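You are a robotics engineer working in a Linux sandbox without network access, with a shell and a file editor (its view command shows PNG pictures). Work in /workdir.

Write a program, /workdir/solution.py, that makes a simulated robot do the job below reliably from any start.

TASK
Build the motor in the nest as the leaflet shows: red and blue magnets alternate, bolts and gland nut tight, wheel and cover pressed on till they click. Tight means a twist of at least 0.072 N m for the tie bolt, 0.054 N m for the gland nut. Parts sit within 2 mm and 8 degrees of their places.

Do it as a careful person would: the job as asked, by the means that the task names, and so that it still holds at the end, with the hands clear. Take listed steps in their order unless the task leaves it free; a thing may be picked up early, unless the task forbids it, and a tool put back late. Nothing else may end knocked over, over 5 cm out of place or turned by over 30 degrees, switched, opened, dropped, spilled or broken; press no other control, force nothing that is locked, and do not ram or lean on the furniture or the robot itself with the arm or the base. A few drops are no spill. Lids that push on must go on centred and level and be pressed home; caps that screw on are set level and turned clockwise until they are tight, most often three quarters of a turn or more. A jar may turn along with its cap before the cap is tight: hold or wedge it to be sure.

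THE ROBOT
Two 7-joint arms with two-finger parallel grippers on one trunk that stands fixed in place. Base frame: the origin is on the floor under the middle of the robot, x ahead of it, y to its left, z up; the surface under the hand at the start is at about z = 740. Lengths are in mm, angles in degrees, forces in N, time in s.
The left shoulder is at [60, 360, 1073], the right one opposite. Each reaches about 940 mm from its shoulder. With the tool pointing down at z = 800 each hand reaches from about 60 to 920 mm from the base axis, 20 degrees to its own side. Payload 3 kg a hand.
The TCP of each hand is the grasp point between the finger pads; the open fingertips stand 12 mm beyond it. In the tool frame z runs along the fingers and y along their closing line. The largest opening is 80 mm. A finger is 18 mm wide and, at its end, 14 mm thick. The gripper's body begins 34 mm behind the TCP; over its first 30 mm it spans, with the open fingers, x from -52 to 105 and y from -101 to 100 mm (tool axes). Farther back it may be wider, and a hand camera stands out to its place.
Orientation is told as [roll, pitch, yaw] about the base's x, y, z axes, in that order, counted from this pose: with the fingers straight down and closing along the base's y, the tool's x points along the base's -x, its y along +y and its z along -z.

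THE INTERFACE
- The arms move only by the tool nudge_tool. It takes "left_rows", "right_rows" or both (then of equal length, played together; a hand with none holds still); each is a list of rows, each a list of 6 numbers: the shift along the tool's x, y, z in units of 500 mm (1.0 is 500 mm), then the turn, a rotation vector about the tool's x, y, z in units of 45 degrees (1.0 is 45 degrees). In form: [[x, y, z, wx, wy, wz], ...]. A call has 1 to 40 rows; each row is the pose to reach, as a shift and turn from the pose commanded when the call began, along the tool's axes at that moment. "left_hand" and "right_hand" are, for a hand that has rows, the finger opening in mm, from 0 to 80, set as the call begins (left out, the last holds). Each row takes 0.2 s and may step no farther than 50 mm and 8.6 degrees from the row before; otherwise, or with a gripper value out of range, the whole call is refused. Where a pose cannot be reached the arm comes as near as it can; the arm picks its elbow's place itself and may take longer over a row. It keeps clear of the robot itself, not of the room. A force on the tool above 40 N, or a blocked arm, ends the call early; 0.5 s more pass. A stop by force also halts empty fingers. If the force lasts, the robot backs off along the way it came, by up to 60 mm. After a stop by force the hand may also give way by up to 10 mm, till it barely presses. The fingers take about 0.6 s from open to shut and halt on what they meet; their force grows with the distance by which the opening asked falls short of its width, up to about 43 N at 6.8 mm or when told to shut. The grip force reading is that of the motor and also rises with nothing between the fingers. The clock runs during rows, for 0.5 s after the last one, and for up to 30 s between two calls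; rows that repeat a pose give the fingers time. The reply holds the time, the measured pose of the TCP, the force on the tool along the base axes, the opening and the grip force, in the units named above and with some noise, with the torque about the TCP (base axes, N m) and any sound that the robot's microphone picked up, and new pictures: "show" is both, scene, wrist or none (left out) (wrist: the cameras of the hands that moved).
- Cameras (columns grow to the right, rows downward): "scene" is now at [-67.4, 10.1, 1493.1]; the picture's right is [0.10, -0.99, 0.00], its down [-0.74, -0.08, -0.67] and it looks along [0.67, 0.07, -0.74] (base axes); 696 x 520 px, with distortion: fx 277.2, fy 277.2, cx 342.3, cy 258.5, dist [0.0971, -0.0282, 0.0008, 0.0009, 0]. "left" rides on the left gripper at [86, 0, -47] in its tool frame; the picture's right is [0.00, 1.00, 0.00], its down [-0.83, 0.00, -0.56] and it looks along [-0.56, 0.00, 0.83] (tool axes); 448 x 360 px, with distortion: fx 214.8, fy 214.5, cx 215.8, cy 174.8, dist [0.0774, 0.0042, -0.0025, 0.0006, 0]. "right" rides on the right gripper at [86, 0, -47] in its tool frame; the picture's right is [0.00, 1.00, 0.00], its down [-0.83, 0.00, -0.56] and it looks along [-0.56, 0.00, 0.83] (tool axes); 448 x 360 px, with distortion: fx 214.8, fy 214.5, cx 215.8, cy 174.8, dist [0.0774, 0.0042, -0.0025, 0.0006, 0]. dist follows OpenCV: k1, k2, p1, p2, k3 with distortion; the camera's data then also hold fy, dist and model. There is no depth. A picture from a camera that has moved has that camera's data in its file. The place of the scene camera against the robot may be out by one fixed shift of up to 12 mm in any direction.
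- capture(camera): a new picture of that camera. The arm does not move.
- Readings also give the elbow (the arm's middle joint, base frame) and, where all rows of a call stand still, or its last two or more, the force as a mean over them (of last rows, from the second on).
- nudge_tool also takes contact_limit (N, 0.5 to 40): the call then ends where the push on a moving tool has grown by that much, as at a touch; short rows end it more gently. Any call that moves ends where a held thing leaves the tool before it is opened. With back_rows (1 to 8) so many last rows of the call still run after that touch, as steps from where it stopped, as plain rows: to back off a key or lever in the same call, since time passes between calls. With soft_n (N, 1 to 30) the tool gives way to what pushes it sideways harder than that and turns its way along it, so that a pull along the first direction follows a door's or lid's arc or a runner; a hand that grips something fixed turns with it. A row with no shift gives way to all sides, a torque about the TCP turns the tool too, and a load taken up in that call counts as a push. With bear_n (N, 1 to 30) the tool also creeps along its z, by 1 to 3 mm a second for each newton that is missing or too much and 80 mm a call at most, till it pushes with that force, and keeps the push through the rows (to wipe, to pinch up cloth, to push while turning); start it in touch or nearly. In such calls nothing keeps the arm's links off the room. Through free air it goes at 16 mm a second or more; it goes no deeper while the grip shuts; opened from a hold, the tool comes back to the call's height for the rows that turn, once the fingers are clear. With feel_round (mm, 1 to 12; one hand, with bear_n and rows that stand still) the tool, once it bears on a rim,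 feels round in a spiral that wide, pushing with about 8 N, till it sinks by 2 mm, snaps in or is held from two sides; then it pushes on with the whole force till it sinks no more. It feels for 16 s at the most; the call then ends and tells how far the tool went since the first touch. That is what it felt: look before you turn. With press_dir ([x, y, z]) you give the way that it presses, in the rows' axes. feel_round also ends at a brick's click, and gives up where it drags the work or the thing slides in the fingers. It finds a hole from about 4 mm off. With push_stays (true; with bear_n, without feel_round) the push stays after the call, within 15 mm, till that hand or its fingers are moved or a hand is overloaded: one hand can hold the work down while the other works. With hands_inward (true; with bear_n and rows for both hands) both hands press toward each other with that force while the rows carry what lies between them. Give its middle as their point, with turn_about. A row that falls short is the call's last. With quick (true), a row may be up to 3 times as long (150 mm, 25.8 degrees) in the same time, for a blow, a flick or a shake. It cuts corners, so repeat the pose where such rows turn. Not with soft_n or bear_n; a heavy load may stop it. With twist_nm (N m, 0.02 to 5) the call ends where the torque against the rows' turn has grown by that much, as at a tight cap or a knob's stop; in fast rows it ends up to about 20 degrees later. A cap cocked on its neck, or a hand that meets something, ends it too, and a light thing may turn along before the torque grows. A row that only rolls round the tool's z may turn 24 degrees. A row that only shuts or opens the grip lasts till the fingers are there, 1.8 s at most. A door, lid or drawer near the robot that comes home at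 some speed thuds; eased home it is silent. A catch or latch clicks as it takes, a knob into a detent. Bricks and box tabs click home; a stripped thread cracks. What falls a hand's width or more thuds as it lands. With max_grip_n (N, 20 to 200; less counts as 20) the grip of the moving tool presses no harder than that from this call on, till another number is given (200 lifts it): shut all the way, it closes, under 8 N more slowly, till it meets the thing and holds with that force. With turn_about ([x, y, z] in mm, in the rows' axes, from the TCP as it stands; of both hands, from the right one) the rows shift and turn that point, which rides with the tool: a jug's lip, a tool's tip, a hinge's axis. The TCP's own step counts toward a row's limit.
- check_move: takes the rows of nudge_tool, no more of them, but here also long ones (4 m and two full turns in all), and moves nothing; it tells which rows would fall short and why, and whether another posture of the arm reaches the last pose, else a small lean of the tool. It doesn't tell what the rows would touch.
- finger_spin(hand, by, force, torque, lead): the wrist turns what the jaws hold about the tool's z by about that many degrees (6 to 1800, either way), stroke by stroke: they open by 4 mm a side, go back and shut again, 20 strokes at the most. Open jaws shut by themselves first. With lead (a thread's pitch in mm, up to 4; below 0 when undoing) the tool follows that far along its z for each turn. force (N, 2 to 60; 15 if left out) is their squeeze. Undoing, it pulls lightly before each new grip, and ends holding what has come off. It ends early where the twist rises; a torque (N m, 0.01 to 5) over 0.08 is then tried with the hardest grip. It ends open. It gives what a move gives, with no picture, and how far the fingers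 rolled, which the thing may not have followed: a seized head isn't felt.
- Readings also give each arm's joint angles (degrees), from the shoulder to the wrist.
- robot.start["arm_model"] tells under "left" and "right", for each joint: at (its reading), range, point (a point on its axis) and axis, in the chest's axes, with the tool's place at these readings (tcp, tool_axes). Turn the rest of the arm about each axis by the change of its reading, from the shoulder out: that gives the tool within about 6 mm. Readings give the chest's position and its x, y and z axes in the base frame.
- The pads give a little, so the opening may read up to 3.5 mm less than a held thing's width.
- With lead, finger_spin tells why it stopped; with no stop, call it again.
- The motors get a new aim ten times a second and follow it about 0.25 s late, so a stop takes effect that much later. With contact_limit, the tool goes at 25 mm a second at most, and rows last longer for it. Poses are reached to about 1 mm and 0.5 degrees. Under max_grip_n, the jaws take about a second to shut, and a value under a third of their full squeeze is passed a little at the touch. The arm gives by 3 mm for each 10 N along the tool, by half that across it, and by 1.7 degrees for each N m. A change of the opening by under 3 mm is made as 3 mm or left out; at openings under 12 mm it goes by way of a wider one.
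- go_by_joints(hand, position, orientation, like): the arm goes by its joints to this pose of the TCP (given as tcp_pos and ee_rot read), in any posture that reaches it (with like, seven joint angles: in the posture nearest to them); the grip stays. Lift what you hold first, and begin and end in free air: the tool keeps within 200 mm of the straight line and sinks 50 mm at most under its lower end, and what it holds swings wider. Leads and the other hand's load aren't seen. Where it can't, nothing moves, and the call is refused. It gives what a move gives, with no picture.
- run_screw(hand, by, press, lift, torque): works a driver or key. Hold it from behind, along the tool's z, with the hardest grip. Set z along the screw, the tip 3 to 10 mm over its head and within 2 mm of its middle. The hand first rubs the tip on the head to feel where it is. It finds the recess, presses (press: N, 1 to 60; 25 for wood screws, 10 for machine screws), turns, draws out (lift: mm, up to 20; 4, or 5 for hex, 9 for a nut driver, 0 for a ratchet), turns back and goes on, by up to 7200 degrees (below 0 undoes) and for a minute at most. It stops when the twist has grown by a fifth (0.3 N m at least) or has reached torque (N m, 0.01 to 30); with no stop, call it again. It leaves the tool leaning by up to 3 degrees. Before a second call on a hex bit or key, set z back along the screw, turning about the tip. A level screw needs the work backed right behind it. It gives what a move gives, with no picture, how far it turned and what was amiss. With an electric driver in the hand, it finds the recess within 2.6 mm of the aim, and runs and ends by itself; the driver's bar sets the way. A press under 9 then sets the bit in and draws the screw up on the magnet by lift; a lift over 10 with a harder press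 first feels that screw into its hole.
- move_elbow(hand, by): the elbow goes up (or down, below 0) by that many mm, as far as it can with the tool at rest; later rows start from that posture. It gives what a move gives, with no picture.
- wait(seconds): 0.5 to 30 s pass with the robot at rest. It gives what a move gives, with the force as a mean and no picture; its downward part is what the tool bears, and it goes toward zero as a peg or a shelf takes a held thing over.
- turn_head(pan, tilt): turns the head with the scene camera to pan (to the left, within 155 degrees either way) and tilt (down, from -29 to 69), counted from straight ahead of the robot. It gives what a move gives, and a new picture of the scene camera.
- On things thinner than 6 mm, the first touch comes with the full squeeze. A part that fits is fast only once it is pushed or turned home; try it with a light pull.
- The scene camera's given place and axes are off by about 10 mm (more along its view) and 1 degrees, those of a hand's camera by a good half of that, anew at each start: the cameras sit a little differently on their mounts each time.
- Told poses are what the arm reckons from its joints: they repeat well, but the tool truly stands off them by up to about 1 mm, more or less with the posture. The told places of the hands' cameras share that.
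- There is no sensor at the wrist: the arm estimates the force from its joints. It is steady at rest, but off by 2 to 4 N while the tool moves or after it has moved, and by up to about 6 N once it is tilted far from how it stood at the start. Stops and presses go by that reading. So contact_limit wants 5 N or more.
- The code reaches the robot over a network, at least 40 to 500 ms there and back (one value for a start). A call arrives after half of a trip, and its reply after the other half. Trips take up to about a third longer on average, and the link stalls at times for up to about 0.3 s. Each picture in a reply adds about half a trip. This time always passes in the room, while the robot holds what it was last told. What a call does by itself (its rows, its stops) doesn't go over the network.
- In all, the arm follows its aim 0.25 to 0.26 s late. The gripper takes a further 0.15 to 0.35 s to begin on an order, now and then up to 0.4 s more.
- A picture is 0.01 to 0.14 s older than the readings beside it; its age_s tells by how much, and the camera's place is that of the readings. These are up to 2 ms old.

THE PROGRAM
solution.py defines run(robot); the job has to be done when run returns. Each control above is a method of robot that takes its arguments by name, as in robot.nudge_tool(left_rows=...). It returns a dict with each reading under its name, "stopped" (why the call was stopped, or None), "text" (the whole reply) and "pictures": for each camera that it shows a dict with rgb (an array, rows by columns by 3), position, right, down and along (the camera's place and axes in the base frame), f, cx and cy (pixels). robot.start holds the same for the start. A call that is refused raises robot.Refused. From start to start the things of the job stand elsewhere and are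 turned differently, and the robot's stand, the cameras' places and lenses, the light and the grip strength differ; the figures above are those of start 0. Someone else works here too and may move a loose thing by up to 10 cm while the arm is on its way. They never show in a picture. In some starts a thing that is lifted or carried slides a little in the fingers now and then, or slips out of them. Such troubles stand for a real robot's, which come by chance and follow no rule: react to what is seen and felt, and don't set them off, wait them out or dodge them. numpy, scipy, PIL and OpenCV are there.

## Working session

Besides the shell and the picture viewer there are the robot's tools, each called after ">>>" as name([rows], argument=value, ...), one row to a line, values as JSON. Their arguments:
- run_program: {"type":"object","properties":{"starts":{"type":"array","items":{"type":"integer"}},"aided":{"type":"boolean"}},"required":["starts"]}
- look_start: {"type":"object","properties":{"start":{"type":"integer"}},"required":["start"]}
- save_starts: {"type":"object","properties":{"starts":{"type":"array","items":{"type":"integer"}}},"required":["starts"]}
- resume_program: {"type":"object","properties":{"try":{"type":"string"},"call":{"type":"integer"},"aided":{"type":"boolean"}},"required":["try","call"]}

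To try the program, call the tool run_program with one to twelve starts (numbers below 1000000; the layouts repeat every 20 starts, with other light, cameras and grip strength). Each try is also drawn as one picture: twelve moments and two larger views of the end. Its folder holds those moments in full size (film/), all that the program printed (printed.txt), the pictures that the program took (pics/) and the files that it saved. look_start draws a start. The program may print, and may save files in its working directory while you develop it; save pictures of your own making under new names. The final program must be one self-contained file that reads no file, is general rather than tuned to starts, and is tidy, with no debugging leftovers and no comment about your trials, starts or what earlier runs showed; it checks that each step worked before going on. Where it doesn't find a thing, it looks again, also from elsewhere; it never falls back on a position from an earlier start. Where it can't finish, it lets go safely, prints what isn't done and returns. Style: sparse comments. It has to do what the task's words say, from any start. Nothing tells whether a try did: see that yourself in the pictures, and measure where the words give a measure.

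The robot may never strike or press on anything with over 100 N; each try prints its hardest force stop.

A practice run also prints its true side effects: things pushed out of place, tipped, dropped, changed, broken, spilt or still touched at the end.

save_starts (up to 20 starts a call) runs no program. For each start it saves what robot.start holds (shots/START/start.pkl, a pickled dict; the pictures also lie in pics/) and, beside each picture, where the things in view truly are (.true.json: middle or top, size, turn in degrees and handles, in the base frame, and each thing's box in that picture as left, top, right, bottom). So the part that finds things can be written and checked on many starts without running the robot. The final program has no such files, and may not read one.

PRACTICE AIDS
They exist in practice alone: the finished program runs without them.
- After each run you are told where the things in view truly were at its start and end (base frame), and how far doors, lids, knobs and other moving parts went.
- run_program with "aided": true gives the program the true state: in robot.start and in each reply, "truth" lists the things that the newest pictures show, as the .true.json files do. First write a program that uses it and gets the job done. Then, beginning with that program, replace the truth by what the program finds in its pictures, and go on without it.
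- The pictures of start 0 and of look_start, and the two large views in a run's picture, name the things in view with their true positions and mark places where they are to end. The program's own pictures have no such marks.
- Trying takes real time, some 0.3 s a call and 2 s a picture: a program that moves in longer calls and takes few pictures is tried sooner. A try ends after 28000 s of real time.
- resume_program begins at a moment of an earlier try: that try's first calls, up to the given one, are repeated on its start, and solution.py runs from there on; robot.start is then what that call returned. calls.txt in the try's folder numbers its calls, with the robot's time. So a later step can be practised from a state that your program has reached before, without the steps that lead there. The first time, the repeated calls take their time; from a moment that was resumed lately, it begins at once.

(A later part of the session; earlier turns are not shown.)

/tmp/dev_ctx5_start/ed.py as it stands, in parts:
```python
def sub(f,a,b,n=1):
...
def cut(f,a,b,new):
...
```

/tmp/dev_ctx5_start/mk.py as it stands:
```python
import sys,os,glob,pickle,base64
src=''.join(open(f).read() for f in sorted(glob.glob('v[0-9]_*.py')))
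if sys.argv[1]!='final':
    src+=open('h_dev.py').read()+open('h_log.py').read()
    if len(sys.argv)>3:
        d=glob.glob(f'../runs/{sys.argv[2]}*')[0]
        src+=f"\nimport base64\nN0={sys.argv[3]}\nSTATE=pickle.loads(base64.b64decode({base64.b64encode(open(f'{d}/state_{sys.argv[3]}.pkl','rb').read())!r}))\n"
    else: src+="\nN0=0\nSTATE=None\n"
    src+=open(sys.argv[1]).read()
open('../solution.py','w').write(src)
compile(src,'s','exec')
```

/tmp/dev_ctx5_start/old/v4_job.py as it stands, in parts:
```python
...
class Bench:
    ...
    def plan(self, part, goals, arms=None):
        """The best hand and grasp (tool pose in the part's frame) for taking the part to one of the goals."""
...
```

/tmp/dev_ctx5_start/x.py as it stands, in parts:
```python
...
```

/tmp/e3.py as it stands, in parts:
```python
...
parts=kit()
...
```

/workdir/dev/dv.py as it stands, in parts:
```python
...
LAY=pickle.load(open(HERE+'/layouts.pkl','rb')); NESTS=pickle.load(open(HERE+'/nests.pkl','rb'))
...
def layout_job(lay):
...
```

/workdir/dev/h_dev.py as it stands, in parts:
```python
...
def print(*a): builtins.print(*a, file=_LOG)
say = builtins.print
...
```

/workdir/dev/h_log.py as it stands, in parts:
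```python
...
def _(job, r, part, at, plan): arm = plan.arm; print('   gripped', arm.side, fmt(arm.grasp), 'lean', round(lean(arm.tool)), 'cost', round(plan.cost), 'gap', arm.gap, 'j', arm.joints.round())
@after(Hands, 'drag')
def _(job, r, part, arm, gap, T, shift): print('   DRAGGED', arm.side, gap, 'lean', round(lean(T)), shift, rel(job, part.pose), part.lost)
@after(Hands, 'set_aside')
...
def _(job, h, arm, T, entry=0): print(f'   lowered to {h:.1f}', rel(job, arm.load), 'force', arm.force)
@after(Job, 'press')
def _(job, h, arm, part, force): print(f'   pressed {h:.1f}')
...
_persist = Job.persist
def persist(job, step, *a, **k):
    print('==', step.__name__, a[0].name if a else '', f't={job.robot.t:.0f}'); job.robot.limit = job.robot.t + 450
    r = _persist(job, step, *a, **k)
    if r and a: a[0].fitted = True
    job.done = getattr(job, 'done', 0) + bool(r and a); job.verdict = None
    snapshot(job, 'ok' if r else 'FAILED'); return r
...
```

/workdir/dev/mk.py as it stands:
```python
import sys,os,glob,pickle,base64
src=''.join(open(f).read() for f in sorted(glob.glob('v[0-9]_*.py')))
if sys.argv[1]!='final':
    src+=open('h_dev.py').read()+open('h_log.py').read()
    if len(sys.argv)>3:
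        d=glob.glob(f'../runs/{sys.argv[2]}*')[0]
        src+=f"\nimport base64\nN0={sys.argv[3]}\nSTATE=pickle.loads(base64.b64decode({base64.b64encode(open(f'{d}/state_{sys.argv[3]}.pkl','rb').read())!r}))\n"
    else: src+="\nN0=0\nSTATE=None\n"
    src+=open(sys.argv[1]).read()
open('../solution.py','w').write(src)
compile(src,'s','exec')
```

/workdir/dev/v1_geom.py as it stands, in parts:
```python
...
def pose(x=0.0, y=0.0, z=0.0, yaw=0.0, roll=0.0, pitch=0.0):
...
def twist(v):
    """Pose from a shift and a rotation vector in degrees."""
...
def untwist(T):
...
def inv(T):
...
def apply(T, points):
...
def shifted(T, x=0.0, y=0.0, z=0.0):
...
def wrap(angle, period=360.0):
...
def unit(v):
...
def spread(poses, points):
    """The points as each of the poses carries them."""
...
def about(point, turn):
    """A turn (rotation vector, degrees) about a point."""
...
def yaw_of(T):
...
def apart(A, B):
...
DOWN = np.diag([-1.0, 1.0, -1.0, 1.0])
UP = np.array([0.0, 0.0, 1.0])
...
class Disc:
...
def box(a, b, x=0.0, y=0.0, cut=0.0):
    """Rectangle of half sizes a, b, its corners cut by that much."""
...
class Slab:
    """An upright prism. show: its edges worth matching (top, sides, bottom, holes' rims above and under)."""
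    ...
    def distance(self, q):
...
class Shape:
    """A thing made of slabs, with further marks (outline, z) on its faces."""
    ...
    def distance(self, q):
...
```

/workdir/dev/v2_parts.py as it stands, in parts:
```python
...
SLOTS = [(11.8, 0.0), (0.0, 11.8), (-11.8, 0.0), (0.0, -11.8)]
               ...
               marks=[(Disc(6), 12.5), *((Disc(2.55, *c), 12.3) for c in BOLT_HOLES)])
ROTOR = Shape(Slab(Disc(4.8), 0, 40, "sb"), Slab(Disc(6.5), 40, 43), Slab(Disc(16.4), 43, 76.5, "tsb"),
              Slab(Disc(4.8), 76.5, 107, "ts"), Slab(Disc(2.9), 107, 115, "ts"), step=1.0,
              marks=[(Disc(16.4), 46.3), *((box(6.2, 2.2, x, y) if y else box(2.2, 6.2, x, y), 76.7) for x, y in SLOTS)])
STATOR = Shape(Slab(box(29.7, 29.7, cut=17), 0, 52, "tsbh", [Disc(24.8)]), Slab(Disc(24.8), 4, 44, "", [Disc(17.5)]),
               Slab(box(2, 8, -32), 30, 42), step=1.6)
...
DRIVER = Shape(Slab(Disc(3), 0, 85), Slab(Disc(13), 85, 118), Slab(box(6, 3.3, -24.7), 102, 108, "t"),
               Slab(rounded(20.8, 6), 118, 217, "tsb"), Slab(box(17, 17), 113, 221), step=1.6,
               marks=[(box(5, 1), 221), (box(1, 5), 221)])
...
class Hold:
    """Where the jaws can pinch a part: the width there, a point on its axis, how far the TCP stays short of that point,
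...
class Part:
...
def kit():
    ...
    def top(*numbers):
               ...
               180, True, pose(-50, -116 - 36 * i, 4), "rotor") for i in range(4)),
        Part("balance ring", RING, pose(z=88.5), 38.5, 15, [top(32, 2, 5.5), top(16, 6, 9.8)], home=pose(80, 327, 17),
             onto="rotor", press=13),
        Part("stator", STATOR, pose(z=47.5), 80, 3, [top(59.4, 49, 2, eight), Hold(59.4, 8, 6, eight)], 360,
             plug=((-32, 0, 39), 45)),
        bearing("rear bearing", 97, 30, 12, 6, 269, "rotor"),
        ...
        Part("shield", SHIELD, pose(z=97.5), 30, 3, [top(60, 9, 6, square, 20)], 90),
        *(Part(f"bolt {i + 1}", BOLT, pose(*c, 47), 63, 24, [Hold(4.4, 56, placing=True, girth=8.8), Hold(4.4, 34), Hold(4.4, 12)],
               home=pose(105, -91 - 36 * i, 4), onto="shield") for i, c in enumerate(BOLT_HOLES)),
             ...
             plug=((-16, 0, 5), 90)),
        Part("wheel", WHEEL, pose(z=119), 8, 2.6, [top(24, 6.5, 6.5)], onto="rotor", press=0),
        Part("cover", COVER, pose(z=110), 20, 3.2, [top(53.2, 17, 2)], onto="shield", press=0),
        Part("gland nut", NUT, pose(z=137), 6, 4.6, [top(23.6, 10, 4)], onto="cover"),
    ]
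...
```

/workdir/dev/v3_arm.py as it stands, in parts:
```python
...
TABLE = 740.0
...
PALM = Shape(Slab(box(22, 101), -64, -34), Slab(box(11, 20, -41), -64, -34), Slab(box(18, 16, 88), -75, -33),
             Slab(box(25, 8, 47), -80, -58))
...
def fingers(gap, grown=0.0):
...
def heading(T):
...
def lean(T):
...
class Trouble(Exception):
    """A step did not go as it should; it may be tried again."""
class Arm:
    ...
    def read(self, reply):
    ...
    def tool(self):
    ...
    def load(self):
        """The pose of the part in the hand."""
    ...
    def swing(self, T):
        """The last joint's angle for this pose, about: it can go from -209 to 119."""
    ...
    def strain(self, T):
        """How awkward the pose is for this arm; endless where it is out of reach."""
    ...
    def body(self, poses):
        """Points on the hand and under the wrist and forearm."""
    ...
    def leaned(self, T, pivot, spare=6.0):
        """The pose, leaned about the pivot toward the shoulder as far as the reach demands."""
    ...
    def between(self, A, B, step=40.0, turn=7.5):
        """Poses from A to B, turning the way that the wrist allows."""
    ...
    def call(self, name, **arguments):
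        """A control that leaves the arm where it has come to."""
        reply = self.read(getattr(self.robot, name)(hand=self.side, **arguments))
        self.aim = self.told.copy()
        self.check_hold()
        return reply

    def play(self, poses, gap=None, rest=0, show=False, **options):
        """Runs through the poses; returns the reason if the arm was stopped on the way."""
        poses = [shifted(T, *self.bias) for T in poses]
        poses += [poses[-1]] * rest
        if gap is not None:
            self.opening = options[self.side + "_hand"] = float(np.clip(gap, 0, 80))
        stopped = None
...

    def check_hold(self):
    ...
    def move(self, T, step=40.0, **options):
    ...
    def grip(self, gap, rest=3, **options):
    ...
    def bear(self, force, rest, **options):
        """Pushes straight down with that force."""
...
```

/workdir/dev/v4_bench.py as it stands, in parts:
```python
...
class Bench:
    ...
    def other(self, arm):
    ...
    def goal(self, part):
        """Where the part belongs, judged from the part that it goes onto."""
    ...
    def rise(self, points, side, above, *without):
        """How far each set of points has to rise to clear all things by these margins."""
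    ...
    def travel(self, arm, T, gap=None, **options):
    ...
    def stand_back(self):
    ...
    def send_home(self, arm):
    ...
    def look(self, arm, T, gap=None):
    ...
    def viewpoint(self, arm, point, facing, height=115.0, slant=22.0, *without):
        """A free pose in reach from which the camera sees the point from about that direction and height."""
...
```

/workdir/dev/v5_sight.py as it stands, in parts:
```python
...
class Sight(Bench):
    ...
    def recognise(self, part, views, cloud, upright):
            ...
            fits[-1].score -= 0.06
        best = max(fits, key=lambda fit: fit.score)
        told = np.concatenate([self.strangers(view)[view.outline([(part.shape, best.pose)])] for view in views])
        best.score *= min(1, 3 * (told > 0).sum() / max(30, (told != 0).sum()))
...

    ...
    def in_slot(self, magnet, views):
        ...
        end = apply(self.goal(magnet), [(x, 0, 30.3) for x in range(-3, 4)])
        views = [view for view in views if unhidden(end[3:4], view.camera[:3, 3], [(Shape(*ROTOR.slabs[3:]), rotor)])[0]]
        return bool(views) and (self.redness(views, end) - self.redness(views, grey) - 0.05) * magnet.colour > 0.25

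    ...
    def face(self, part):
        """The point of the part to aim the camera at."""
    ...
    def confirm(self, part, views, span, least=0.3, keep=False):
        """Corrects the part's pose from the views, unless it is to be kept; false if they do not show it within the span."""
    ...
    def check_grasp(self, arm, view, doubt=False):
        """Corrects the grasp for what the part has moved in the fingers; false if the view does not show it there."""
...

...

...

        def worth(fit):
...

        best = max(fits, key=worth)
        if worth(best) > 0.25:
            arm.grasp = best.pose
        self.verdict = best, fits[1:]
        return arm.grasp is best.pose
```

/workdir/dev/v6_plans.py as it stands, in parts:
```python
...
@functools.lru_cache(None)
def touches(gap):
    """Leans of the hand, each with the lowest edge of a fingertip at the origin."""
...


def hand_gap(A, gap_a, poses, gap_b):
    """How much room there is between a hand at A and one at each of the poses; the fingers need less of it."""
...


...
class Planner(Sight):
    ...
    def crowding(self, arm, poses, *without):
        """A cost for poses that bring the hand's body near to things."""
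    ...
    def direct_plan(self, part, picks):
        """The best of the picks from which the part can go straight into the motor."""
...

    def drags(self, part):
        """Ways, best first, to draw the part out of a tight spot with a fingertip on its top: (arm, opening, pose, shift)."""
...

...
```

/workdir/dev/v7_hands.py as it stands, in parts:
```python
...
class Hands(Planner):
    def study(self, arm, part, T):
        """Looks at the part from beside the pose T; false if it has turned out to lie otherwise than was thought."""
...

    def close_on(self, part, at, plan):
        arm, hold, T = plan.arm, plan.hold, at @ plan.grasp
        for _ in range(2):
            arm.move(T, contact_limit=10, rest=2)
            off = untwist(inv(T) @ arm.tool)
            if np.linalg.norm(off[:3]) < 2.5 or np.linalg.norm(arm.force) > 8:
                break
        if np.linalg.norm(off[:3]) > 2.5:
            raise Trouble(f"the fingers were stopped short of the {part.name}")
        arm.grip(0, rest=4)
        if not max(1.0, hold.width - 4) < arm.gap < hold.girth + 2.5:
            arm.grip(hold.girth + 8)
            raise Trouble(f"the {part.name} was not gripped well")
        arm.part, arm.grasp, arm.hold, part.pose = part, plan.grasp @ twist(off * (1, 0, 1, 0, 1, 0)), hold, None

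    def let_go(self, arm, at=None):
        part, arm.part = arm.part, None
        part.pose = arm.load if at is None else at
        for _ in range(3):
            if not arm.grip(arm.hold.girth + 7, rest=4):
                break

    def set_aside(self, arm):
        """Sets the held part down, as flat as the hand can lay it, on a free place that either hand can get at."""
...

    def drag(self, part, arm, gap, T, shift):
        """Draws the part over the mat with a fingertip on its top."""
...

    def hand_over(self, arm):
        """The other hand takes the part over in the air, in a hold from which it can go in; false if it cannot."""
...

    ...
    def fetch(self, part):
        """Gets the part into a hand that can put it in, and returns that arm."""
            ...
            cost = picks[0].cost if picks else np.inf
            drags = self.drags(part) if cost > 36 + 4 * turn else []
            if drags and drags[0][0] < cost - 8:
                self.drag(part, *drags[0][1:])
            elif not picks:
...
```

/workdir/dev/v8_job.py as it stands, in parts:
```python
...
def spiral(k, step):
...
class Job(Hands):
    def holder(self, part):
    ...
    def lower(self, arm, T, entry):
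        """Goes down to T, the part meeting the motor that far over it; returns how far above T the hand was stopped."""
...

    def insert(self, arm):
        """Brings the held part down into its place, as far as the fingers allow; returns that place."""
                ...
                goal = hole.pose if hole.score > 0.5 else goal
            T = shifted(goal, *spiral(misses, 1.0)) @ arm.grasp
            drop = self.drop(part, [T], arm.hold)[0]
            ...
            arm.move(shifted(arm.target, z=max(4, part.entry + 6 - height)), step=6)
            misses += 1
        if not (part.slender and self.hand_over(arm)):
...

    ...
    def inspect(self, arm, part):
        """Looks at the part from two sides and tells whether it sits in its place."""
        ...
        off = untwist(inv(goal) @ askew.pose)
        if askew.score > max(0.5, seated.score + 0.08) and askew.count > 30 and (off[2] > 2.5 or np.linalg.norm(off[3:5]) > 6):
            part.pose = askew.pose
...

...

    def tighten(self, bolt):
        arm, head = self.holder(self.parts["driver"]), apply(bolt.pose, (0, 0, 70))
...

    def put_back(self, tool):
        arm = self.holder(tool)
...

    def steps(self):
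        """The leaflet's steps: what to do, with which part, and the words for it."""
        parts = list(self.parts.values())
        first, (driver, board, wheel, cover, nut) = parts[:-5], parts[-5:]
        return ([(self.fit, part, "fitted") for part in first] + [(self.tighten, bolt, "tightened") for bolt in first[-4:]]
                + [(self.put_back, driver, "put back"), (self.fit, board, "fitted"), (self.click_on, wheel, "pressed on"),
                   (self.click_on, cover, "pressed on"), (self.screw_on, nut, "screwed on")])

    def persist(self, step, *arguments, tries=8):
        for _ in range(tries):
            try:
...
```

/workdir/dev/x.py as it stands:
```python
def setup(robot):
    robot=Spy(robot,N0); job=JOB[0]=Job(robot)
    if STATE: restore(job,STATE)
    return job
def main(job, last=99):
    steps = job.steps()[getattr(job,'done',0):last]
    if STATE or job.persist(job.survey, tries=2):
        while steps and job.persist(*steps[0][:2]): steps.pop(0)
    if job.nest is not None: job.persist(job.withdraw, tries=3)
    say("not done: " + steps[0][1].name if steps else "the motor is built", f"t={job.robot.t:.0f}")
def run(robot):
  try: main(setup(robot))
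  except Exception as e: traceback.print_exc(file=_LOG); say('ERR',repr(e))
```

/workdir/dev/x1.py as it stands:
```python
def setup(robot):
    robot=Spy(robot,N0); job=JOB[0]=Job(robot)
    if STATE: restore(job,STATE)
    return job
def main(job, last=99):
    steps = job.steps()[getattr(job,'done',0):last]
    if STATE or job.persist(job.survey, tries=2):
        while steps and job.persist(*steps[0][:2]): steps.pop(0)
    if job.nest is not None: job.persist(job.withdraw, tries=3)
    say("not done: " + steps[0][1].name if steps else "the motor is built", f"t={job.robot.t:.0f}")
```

```bash
cd /workdir/dev; python3 - <<'E'
from ed import *
cut('v2_parts.py','ROTOR = Shape','STATOR = Shape','''ROTOR = Shape(Slab(Disc(3.5), 0, 1.4), Slab(Disc(4.8), 1.4, 40, "sb"), Slab(Disc(6.5), 40, 45), Slab(Disc(16.4), 45, 76.5, "tsb"),
              Slab(Disc(4.8), 76.5, 107, "ts"), Slab(Disc(2.9), 107, 114.6, "ts"), step=1.0,
              marks=[(box(6.2, 2.2, x, y) if y else box(2.2, 6.2, x, y), 76.7) for x, y in SLOTS])
''')
sub('v5_sight.py','ROTOR.slabs[3:]','ROTOR.slabs[-2:]')
sub('v2_parts.py','Hold(4.4, 56, placing','Hold(4.4, 55.5, placing')
sub('v2_parts.py','''8, 2.6, [top(24, 6.5, 6.5)], onto''','''8, 4.5, [top(24, 6.5, 6.5)], flips=True, onto''')
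# check_grasp
cut('v5_sight.py','        best = max(fits, key=worth)\n',None,'''        best = max(fits, key=worth)
        old, new = (apply(inv(G), shape.points) for G in (arm.grasp, best.pose))
        moved = (np.linalg.norm(new - old, axis=1) > 1 + 0.008 * np.linalg.norm(old, axis=1)).any()
        if worth(best) > 0.25 and (moved or doubt):
            arm.grasp = best.pose
        self.verdict = best, fits[1:]
        return worth(best) > 0.25
''')
# recognise
cut('v5_sight.py','        best = max(fits, key=lambda fit: fit.score)\n','        told = np.con','''        most = max(1, *(fit.count for fit in fits))
        for fit in fits:
            skin = apply(fit.pose, part.shape.skin(4))
            buried = np.any([skin[:, 2] < TABLE - 3] + [shape.distance(apply(inv(T), skin)) < -2 for shape, T in others], 0)
            fit.score = min(fit.score, 0.3 + (fit.score - 0.3) * fit.count / most) - buried.mean()
        best = max(fits, key=lambda fit: fit.score)
''')
# refusals
cut('v3_arm.py','        reply = self.read(getattr(self.robot, name)','    def play','''        try:
            reply = self.read(getattr(self.robot, name)(hand=self.side, **arguments))
        except self.robot.Refused:
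            self.read(self.robot.wait(seconds=0.5))
            raise
        finally:
            self.aim = self.told.copy()
        self.check_hold()
        return reply

''')
# pushes
cut('v6_plans.py','def touches(gap):','def hand_gap','''def shoves(gap, height):
    """Hand poses in which a fingertip's flank stands ready to push along x a thing of that height whose rear is at the
    origin, and their flaws."""
    skin, found = fingers(gap).skin(2), []
    for pitch, roll, flank in itertools.product(range(-40, 41, 10), range(-30, 31, 10), range(0, 360, 90)):
        R = pose(roll=roll) @ pose(pitch=pitch) @ DOWN
        x, y, slope = (R @ pose(yaw=flank))[:3, 0]
        R = pose(yaw=-np.degrees(np.arctan2(y, x))) @ R
        R[2, 3] = 1.8 - apply(R, skin)[:, 2].min()
        for finger in (skin[skin[:, 1] > 0], skin[skin[:, 1] < 0]) if gap else (skin,):
            points = apply(R, finger)
            low = points[points[:, 2] < height]
            front = low[low[:, 0] > low[:, 0].max(initial=-99) - 1.2]
            if points[:, 2].min() < 3 and len(front) and (slope < 0.1 or front[:, 2].min() < height - 3):
                found.append((shifted(R, -low[:, 0].max() - 3, -front[:, 1].mean()),
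                              0.15 * lean(R) + 0.8 * max(0, 13 - np.ptp(front[:, 1]))))
    return tuple(np.array(column) for column in zip(*found))


''')
cut('v6_plans.py','    def drags(self',None,'''    def pushes(self, part):
        """Ways, best first, to push the part out of a tight spot with a fingertip: (cost, arm, opening, pose, shift)."""
        start, middle, skin, found = part.pose, part.middle, apply(part.pose, part.shape.skin(4)), []
        if skin[:, 2].min() > TABLE + 3:
            return found

        def free(arm, gap, T, *without):
            i = np.flatnonzero(np.isfinite(arm.strain(T)))
            for points, side, above in ((PALM.skin(11), 4, 2.5), (fingers(gap).skin(6), 1.5, 1), (None, 4, 2.5)):
                if len(i):
                    i = i[self.rise(arm.body(T[i]) if points is None else spread(T[i], points), side, above, *without) <= 0]
            return i

        for yaw in range(0, 360, 15):
            way, options = pose(yaw=yaw)[:3, 0], []
            rear = pose(*middle[:2], TABLE, yaw) @ pose(((skin - middle) @ way).min())
            for arm, gap in itertools.product(self.arms, (0, 80)):
                T, flaws = shoves(gap, round(skin[:, 2].max() - TABLE))
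                i = free(arm, gap, rear @ T)
                T = rear @ T[i]
                options += [(arm, gap, T, flaws[i] + arm.strain(T) + self.crowding(arm, T, part))] if len(i) else []
            for length in range(10, 131, 10):
                kept = [free(arm, gap, pose(*way * (length + 3)) @ T, part) for arm, gap, T, _ in options]
                options = [(arm, gap, T[i], cost[i]) for (arm, gap, T, cost), i in zip(options, kept) if len(i)]
                if not options or self.rise((skin + way * length)[None], -0.5, -1, part)[0] > 0:
                    break
                if length % 30 == 0 or length == 20:
                    part.pose = shifted(start, *way * length)
                    after = min([plan.cost for plan in self.picks(part)[:1]] + [70 - 0.1 * length - np.sqrt(sum(map(len, kept)))])
                    part.pose = start
                    found += [(after + cost.min() + length / 25, arm, gap, T[cost.argmin()], way * length)
                              for arm, gap, T, cost in options]
        return sorted(found, key=lambda push: push[0])
''')
cut('v7_hands.py','    def drag(self','    def hand_over','''    def push(self, part, arm, gap, T, shift):
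        """Pushes the part over the mat with the flank of a fingertip."""
        before, way = part.middle, unit(shift)
        if self.study(arm, part, T) is None:
            return
        T = shifted(T, *(part.middle - before)[:2])
        self.travel(arm, shifted(T, z=self.rise(spread([T], fingers(80).skin(6)), 10, 10)[0]), gap, rest=1)
        arm.move(shifted(T, z=6), step=10, rest=3)
        arm.move(T, contact_limit=8, rest=2)
        arm.move(shifted(arm.target, *shift + 3 * way), contact_limit=10, rest=2)
        part.pose = shifted(part.pose, *way * ((arm.tool - T)[:3, 3] @ way - 3))
        arm.move(shifted(arm.target, *-3 * way + 2 * UP))
        view = self.look(arm, self.viewpoint(arm, self.face(part), heading(T), 150, 22, part), 80)
        part.lost = not self.confirm(part, [view], 16, 0.42)

''')
sub('v7_hands.py','''            drags = self.drags(part) if cost > 36 + 4 * turn else []
            if drags and drags[0][0] < cost - 8:
                self.drag(part, *drags[0][1:])''','''            pushes = self.pushes(part) if cost > 36 + 4 * turn else []
            if pushes and pushes[0][0] < cost - 8:
                self.push(part, *pushes[0][1:])''')
cut('v7_hands.py','    def close_on','    def let_go','''    def close_on(self, part, at, plan):
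        arm, hold, T = plan.arm, plan.hold, at @ plan.grasp
        for _ in range(2):
            arm.move(T, contact_limit=10, rest=2)
            if np.linalg.norm((arm.tool - T)[:3, 3]) < 2.5 or np.linalg.norm(arm.force) > 8:
                break
        if np.linalg.norm((arm.tool - T)[:3, 3]) > 2.5:
            raise Trouble(f"the fingers were stopped short of the {part.name}")
        for deeper in (0, 1.8):
            if deeper:
                arm.move(arm.target @ pose(z=deeper), rest=2)
            off = untwist(inv(T) @ arm.tool)
            arm.grip(0, rest=4)
            gap = arm.gap
            if max(1.0, hold.width - 4) < gap < hold.width + 2.5:
                arm.part, arm.grasp, arm.hold, part.pose = part, plan.grasp @ twist(off * (1, 0, 1, 0, 1, 0)), hold, None
                return
            arm.grip(hold.girth + 8)
            if not hold.width < gap < hold.girth + 1:
                break
        raise Trouble(f"the {part.name} was not gripped well")

''')
# insert
cut('v8_job.py','''            T = shifted(goal, *spiral(misses, 1.0)) @ arm.grasp''','''            misses += 1''','''            if self.sink(arm, shifted(goal, *spiral(misses, 1.0)) @ arm.grasp):
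                return goal
''')
sub('v8_job.py','''    def insert(self, arm):''','''    def sink(self, arm, T):
        """Takes the part down to T as far as the fingers allow. Where it catches on a rim, it is pushed a little harder,
        then felt in; if that fails too, it is lifted clear and the answer is false."""
        part, drop = arm.part, self.drop(arm.part, [T], arm.hold)[0]
        limit = max(drop + 1.2, part.loose)
        arm.move(shifted(T, z=part.entry + 2), step=12, rest=2)
        height = drop + self.lower(arm, shifted(T, z=drop), part.entry - drop)
        for options in ({}, {"feel_round": 2.5}):
            if height > limit:
                arm.bear(8 if options else 11, 3, **options)
                caught, height = height, arm.tool[2, 3] - T[2, 3]
                if limit < height < caught - 3:
                    height = drop + self.lower(arm, shifted(arm.target, z=drop - height), -9)
        if -3 < height <= limit and apart(arm.tool, T) < 4.5:
            return True
        arm.move(shifted(arm.target, z=max(4, part.entry + 6 - height)), step=6)
        return False

    def insert(self, arm):''')
sub('v8_job.py','''        if askew.score > max(0.5, seated.score + 0.08) and askew.count > 30 and (off[2] > 2.5 or np.linalg.norm(off[3:5]) > 6):''',
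'''        tilted = np.linalg.norm(off[3:5]) > 6 and not part.slender
        if askew.score > max(0.5, seated.score + 0.08) and askew.count > max(30, 0.8 * seated.count) and (off[2] > 2.5 or tilted):''')
cut('v8_job.py','    def tighten','    def put_back','''    def square_up(self, rotor):
        """Turns the rotor back where fitting the magnets has turned it."""
        for _ in range(2):
            if abs(wrap(yaw_of(inv(self.goal(rotor)) @ rotor.pose), 90)) > 3:
                arm = self.pick_in_place(rotor)
                turn = wrap(yaw_of(inv(self.goal(rotor)) @ arm.load), 90)
                arm.move(about(arm.load[:3, 3], -turn * UP) @ arm.target, rest=2)
                self.let_go(arm)
                self.inspect(arm, rotor)

    def tighten(self, bolt):
        arm, head = self.holder(self.parts["driver"]), apply(bolt.pose, (0, 0, 70))
        for attempt in range(5):
            tip = head + np.r_[spiral(attempt, 2.0), 6]
            self.check_grasp(arm, self.look(arm, shifted(self.driving(arm, tip), z=12)), attempt > 0)
            arm.move(self.driving(arm, tip), step=8, rest=2)
            clicks = arm.clicks
            arm.call("run_screw", by=3600, press=10, lift=4)
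            if arm.clicks > clicks:
                bolt.pose = shifted(bolt.pose, z=-3)
                return
        raise Trouble(f"the {bolt.name} is not tight")

    def driving(self, arm, tip):
        """The hand's pose that has the driver's tip at this point."""
        return min((arm.leaned(pose(*tip, yaw) @ arm.grasp, tip, 14) for yaw in range(0, 360, 15)),
                   key=lambda T: arm.strain(T) + 0.2 * lean(T) + 0.03 * abs(arm.swing(T) - arm.swing(arm.tool)))

''')
sub('v8_job.py','self.pick_in_place(rotor)','self.fetch(rotor)')
cut('v8_job.py','''        parts = list(self.parts.values())''','    def persist','''        parts = list(self.parts.values())
        fits, bolts, (driver, board, wheel, cover, nut) = [(self.fit, p, "fitted") for p in parts[:-5]], parts[-9:-5], parts[-5:]
        return [*fits[:7], (self.square_up, self.parts["rotor"], "set square"), *fits[7:],
                *((self.tighten, bolt, "tightened") for bolt in bolts), (self.put_back, driver, "put back"),
                (self.fit, board, "fitted"), (self.click_on, wheel, "pressed on"), (self.click_on, cover, "pressed on"),
                (self.screw_on, nut, "screwed on")]

''')
sub('h_log.py','''@after(Hands, 'drag')
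def _(job, r, part, arm, gap, T, shift): print('   DRAGGED',''','''@after(Hands, 'push')
def _(job, r, part, arm, gap, T, shift): print('   PUSHED',''')
sub('h_log.py','''@after(Job, 'press')''','''@after(Job, 'sink')
def _(job, ok, arm, T): print('   sunk' if ok else '   MISSED', (arm.tool - T)[:3, 3].round(1))
@after(Job, 'press')''')
E
cat > /tmp/p2.py <<'E'
exec(open('/workdir/dev/dv.py').read())
import sys
order=list(kit())
for lay,name in ((1,'wheel'),(1,'gland nut'),(2,'flange'),(3,'gland nut'),(6,'wheel'),(7,'wheel'),(9,'cover'),(10,'wheel'),(13,'wheel'),(16,'wheel'))[int(sys.argv[1])::2]:
    job=layout_job(lay)
    for k in order[:order.index(name)]:
        if k!='driver': job.parts[k].pose=job.goal(job.parts[k])
    p=job.parts[name]
    for turn in range(3):
        t=time.time(); picks=job.picks(p,True); cost=picks[0].cost if picks else np.inf
        if cost<36: break
        P=job.pushes(p)
        if not P: print(lay,name,'NO PUSH'); break
        c,arm,gap,T,s=P[0]
        print(lay,name,(inv(job.nest)@p.pose)[:2,3].round(),'pick',round(min(cost,999)),'n',len(P),'push',round(c),arm.side,gap,'lean',round(lean(T)),'way in tool',(T[:3,:3].T@unit(s)).round(2),s.round(),f'{time.time()-t:.0f}s',flush=True)
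        p.pose=shifted(p.pose,*s)
    picks=job.picks(p,True); pl=job.direct_plan(p,picks); print('      ->',lay,picks and round(picks[0].cost),pl and round(pl.cost),flush=True)
E
export OMP_NUM_THREADS=1; python3 /tmp/p2.py 0 & python3 /tmp/p2.py 1; wait
```

```text
1 gland nut [ 207. -192.] pick 46 n 4 push 76 right 80 lean 36 way in tool [-0.17  0.94  0.3 ] [  5. -19.   0.] 2s
1 gland nut [ 212. -211.] pick 42 n 3 push 76 right 80 lean 36 way in tool [-0.17  0.94  0.3 ] [  5. -19.   0.] 2s
1 gland nut [ 217. -231.] pick 47 n 6 push 91 right 0 lean 40 way in tool [0. 1. 0.] [ -0. -30.   0.] 1s
      -> 1 [] None
1 wheel NO PUSH
      -> 1 49 None
2 flange [140.  14.] pick 999 n 3 push 71 right 80 lean 30 way in tool [0. 1. 0.] [ 10. -17.   0.] 1s
2 flange [150.  -3.] pick 45 n 3 push 84 right 0 lean 31 way in tool [ 0.09  0.98 -0.15] [ 10. -17.   0.] 1s
2 flange NO PUSH
      -> 2 58 None
3 gland nut NO PUSH
      -> 3 [] None
6 wheel [  46. -310.] pick 999 n 2 push 84 right 80 lean 30 way in tool [0. 1. 0.] [ -0. -20.   0.] 5s
6 wheel [  46. -330.] pick 999 n 2 push 78 right 80 lean 41 way in tool [-0.25  0.87 -0.43] [ 0. 20.  0.] 4s
7 wheel [  26. -277.] pick 37 n 32 push 19 right 80 lean 20 way in tool [-0. -1.  0.] [ -31. -116.    0.] 9s
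      -> 7 2 2
6 wheel [  46. -310.] pick 999 n 2 push 84 right 80 lean 30 way in tool [0. 1. 0.] [ -0. -20.   0.] 4s
      -> 6 [] None
10 wheel NO PUSH
      -> 10 [] None
9 cover NO PUSH
      -> 9 [] None
16 wheel [  40. -347.] pick 999 n 6 push 79 right 80 lean 41 way in tool [-0.25  0.87 -0.43] [ 5. 19.  0.] 5s
      -> 13 36 None
16 wheel [  45. -328.] pick 999 n 1 push 85 right 80 lean 36 way in tool [-0.17  0.94 -0.3 ] [ 0. 20.  0.] 4s
16 wheel [  45. -308.] pick 999 n 1 push 84 right 80 lean 30 way in tool [0. 1. 0.] [ -0. -20.   0.] 4s
      -> 16 [] None
```

```bash
cd /workdir/dev
python3 - <<'E'
exec(open('/workdir/dev/dv.py').read())
for lay in (14,17,18,19): print(lay,NESTS[lay],{k:LAY[lay][k][:2] for k in ('wheel','nut','cover','flange')})
E
cat > x3.py <<'E'
def run(robot):
  try:
    job=setup(robot); robot=job.robot; job.stand_back(); job.nest=pose(*NEST0)
    def where(arm,name,near):
        arm.move(pose(near[0]+30,near[1],near[2]+120)@DOWN,rest=2,show=True)
        return [np.array(t['centre'],float) for t in robot.latest if t['name'].endswith(name)][0]
    for name,h,xy in TESTS:
        arm=job.arms[xy[1]<50]; job.send_home(job.other(arm))
        arm.move(pose(*xy,1050)@DOWN)
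        c=where(arm,name,np.r_[xy,750])
        for k,(gap,pitch,roll,force) in enumerate(((0,0,0,4),(0,0,0,10),(0,0,0,20),(0,25,0,8),(80,0,25,8),(0,0,25,8))):
            R=pose(roll=roll)@pose(pitch=pitch)@DOWN
            tip=apply(R,[(x,s*(gap/2+y),12) for x in (-9,9) for y in (0,14) for s in (-1,1)]); tip=tip[tip[:,2]<tip[:,2].min()+.1].mean(0)
            T=shifted(R,*np.r_[c[:2],740+h]-tip)
            arm.move(shifted(T,z=25),gap=gap,rest=3); arm.move(shifted(T,z=-5),contact_limit=6,rest=2); z0=arm.tool[2,3]-T[2,3]
            arm.bear(force,4); z1=arm.tool[2,3]-T[2,3]
            d=25*(-1)**k
            way={"press_dir": (-arm.aim[2, :3]).tolist()} if lean(arm.aim) > 2 else {}
            arm.play(arm.between(arm.target,shifted(arm.target,x=-d),2.5),rest=2,bear_n=force,**way); f=arm.force.copy(); went=(arm.tool-T)[:3,3]
            arm.move(shifted(arm.target,z=30))
            c2=where(arm,name,c); say(name,gap,pitch,roll,force,'touch',round(z0,1),round(z1,1),'hand',went.round(1),'F',f,'moved',c2-c); c=c2
  except Exception as e: traceback.print_exc(file=_LOG); say('ERR',repr(e))
E
```

```text
14 [620.   0. 740.] {'wheel': (503.0, -91.0), 'nut': (765.0, -39.0), 'cover': (614.0, 121.0), 'flange': (508.0, 1.0)}
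17 [620. 150. 740.] {'wheel': (506.0, -92.0), 'nut': (765.0, 178.0), 'cover': (397.0, 131.0), 'flange': (599.0, 475.0)}
18 [570. 100. 740.] {'wheel': (469.0, -200.0), 'nut': (448.0, -264.0), 'cover': (391.0, -22.0), 'flange': (567.0, 583.0)}
19 [620.   0. 740.] {'wheel': (467.0, -399.0), 'nut': (410.0, -115.0), 'cover': (535.0, 104.0), 'flange': (848.0, 358.0)}
```

```bash
cd /workdir/dev; (cat x1.py; echo "NEST0=(570,100,740); TESTS=(('wheel',10,(469,-200)),('nut',15.5,(448,-264)))"; cat x3.py) > x.py; python3 mk.py x.py
```

```text
(no output)
```

>>> run_program(starts=[18], aided=true)

```text
start 18: the program ran to its end; ended at 11 s after 6 calls; force stops 0; side effects: none; picture: runs/030_start18/film.png
truly, at the start (base frame, mm): front flange middle [567.0, 583.0, 747.0], turned -62.0 degrees; wound stator middle [472.0, 69.0, 766.0], turned 175.0 degrees; rear shield middle [748.0, 504.0, 752.0], turned -163.0 degrees; slotted rotor middle [666.0, 193.0, 801.0], turned 47.0 degrees; sealed bearing middle [650.0, 311.0, 761.0], turned -90.0 degrees; sealed bearing middle [650.0, 369.0, 761.0], turned -90.0 degrees; balance ring middle [650.0, 427.0, 761.0], turned -90.0 degrees; preload washer middle [650.0, 485.0, 758.0], turned -90.0 degrees; red magnet middle [520.0, -16.0, 759.0], turned -90.0 degrees; blue magnet middle [520.0, -88.0, 759.0], turned -90.0 degrees; red magnet middle [520.0, -52.0, 759.0], turned -90.0 degrees; blue magnet middle [520.0, -124.0, 759.0], turned -90.0 degrees; hall board middle [535.0, -210.0, 761.0], turned -90.0 degrees; tie bolt middle [675.0, 9.0, 779.0], turned -90.0 degrees; tie bolt middle [675.0, -27.0, 779.0], turned -90.0 degrees; tie bolt middle [675.0, -63.0, 779.0], turned -90.0 degrees
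truly, at the end (base frame, mm): front flange middle [567.0, 583.0, 747.0], turned -62.0 degrees; wound stator middle [472.0, 69.0, 766.0], turned 175.0 degrees; rear shield middle [748.0, 504.0, 752.0], turned -163.0 degrees; slotted rotor middle [666.0, 193.0, 801.0], turned 47.0 degrees; sealed bearing middle [650.0, 311.0, 761.0], turned -90.0 degrees; sealed bearing middle [650.0, 369.0, 761.0], turned -90.0 degrees; balance ring middle [650.0, 427.0, 761.0], turned -90.0 degrees; preload washer middle [650.0, 485.0, 758.0], turned -90.0 degrees; red magnet middle [520.0, -16.0, 759.0], turned -90.0 degrees; blue magnet middle [520.0, -88.0, 759.0], turned -90.0 degrees; red magnet middle [520.0, -52.0, 759.0], turned -90.0 degrees; blue magnet middle [520.0, -124.0, 759.0], turned -90.0 degrees; hall board middle [535.0, -210.0, 761.0], turned -90.0 degrees; tie bolt middle [675.0, 9.0, 779.0], turned -90.0 degrees; tie bolt middle [675.0, -63.0, 779.0], turned -90.0 degrees; tie bolt middle [675.0, -99.0, 779.0], turned -90.0 degrees
ERR IndexError('list index out of range')
```

```bash
cd /workdir/dev; sed -i 's/arm.move(pose(near\[0\]+30,near\[1\],near\[2\]+120)@DOWN,rest=2,show=True)/arm.move(pose(near[0],near[1]-30,near[2]+130)@DOWN); arm.move(pose(near[0],near[1]-30,near[2]+130,-60)@DOWN,rest=2,show=True); L=robot.latest; arm.move(pose(near[0],near[1]-30,near[2]+130)@DOWN)/; s/for t in robot.latest if/for t in L if/' x3.py; (cat x1.py; echo "NEST0=(570,100,740); TESTS=(('wheel',10,(469,-200)),('nut',15.5,(448,-264)))"; cat x3.py) > x.py; python3 mk.py x.py
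```

```text
(no output)
```

>>> run_program(starts=[18], aided=true)

```text
start 18: the program ran to its end; ended at 226 s after 108 calls; force stops 7, the hardest at 40 N; side effects: none; picture: runs/031_start18/film.png
truly, at the start (base frame, mm): front flange middle [567.0, 583.0, 747.0], turned -62.0 degrees; wound stator middle [472.0, 69.0, 766.0], turned 175.0 degrees; rear shield middle [748.0, 504.0, 752.0], turned -163.0 degrees; slotted rotor middle [666.0, 193.0, 801.0], turned 47.0 degrees; sealed bearing middle [650.0, 311.0, 761.0], turned -90.0 degrees; sealed bearing middle [650.0, 369.0, 761.0], turned -90.0 degrees; balance ring middle [650.0, 427.0, 761.0], turned -90.0 degrees; preload washer middle [650.0, 485.0, 758.0], turned -90.0 degrees; red magnet middle [520.0, -16.0, 759.0], turned -90.0 degrees; blue magnet middle [520.0, -88.0, 759.0], turned -90.0 degrees; red magnet middle [520.0, -52.0, 759.0], turned -90.0 degrees; blue magnet middle [520.0, -124.0, 759.0], turned -90.0 degrees; hall board middle [535.0, -210.0, 761.0], turned -90.0 degrees; tie bolt middle [675.0, 9.0, 779.0], turned -90.0 degrees; tie bolt middle [675.0, -27.0, 779.0], turned -90.0 degrees; tie bolt middle [675.0, -63.0, 779.0], turned -90.0 degrees
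truly, at the end (base frame, mm): front flange middle [567.0, 583.0, 747.0], turned -62.0 degrees; wound stator middle [472.0, 69.0, 766.0], turned 175.0 degrees; rear shield middle [748.0, 504.0, 752.0], turned -163.0 degrees; slotted rotor middle [666.0, 193.0, 801.0], turned 47.0 degrees; sealed bearing middle [650.0, 311.0, 761.0], turned -90.0 degrees; sealed bearing middle [650.0, 369.0, 761.0], turned -90.0 degrees; balance ring middle [650.0, 427.0, 761.0], turned -90.0 degrees; preload washer middle [650.0, 485.0, 758.0], turned -90.0 degrees; blue magnet middle [520.0, -88.0, 759.0], turned -90.0 degrees; red magnet middle [520.0, -52.0, 759.0], turned -90.0 degrees; blue magnet middle [520.0, -124.0, 759.0], turned -90.0 degrees; hall board middle [535.0, -210.0, 761.0], turned -90.0 degrees; tie bolt middle [675.0, 9.0, 779.0], turned -90.0 degrees; tie bolt middle [675.0, -27.0, 779.0], turned -90.0 degrees; tie bolt middle [675.0, -63.0, 779.0], turned -90.0 degrees; tie bolt middle [675.0, -99.0, 779.0], turned -90.0 degrees
truly, parts that move: electric cross screwdriver shaft turns from 0 (shut) to 360 (open) degrees: 0 at the start, 0 to 0 on the way, 0 at the end
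wheel 0 0 0 4 touch -4.8 -9.6 hand [-23.8  -0.4  -9.8] F [ 5.3 -1.5  4.8] moved [-19.  90.   0.]
wheel 0 0 0 10 touch 1.0 0.8 hand [19.4 -0.7  0.1] F [ 1.4 -1.6 -0.3] moved [1. 0. 0.]
wheel 0 0 0 20 touch 0.9 0.8 hand [-26.4   1.1  -2.6] F [-0.1 -1.2 -1.2] moved [0. 0. 0.]
wheel 0 25 0 8 touch 0.7 0.5 hand [25.9  0.  -5.3] F [ 1.3 -1.2  5.1] moved [2. 1. 0.]
wheel 80 0 25 8 touch 0.8 -0.1 hand [-23.4  -0.3   0. ] F [6.2 1.5 8.2] moved [-23.  -1.   0.]
wheel 0 0 25 8 touch 0.4 0.1 hand [24.5 -0.   0. ] F [-4.4  0.6  7.1] moved [18.  2.  0.]
nut 0 0 0 4 touch 1.0 0.7 hand [-25.1   0.5   0.5] F [2.7 0.  3.9] moved [-19.   0.   0.]
nut 0 0 0 10 touch 0.9 0.7 hand [ 9.2 -0.5  0.6] F [-0.5 -0.9 -0.4] moved [6. 0. 0.]
nut 0 0 0 20 touch 0.7 0.7 hand [-15.9   1.3   1.1] F [ 0.3 -1.   1. ] moved [-17.   1.   0.]
nut 0 25 0 8 touch 0.6 0.5 hand [25.1  0.6  0.5] F [-1.2 -0.6  8.6] moved [21.  1.  0.]
nut 80 0 25 8 touch 0.6 0.1 hand [-23.2  -1.3   0.4] F [ 4.4 -1.7  7.5] moved [-23.   0.   0.]
nut 0 0 25 8 touch 0.4 0.3 hand [18.3  0.4  1.9] F [-0.1 -0.2  0.7] moved [18. -2.  0.]
```

```bash
cd /workdir; cut -c1-200 runs/031_start18/log.txt | head -60
```

```text
   [18 ] row 2 (right): the force on the tool passed its limit at 40 N (the readings are from after the stop)
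   [20 ] row 10 (right): the force on the tool passed its limit at 40 N (the readings are from after the stop)
   [26 ] row 2 (right): touch
   [28 ] row 12 (right): the force on the tool passed its limit at 40 N (the readings are from after the stop)
   [34 ] row 2 (right): touch
   [42 ] row 2 (right): touch
   [50 ] row 2 (right): touch
   [62 ] row 2 (right): the force on the tool passed its limit at 40 N (the readings are from after the stop)
   [70 ] row 2 (right): touch
   [72 ] row 5 (right): the force on the tool passed its limit at 40 N (the readings are from after the stop)
   [78 ] row 2 (right): touch
   [80 ] row 11 (right): the force on the tool passed its limit at 40 N (the readings are from after the stop)
   [86 ] row 2 (right): touch
   [94 ] row 2 (right): touch
   [102 ] row 2 (right): touch
   [104 ] row 10 (right): the force on the tool passed its limit at 40 N (the readings are from after the stop)
```

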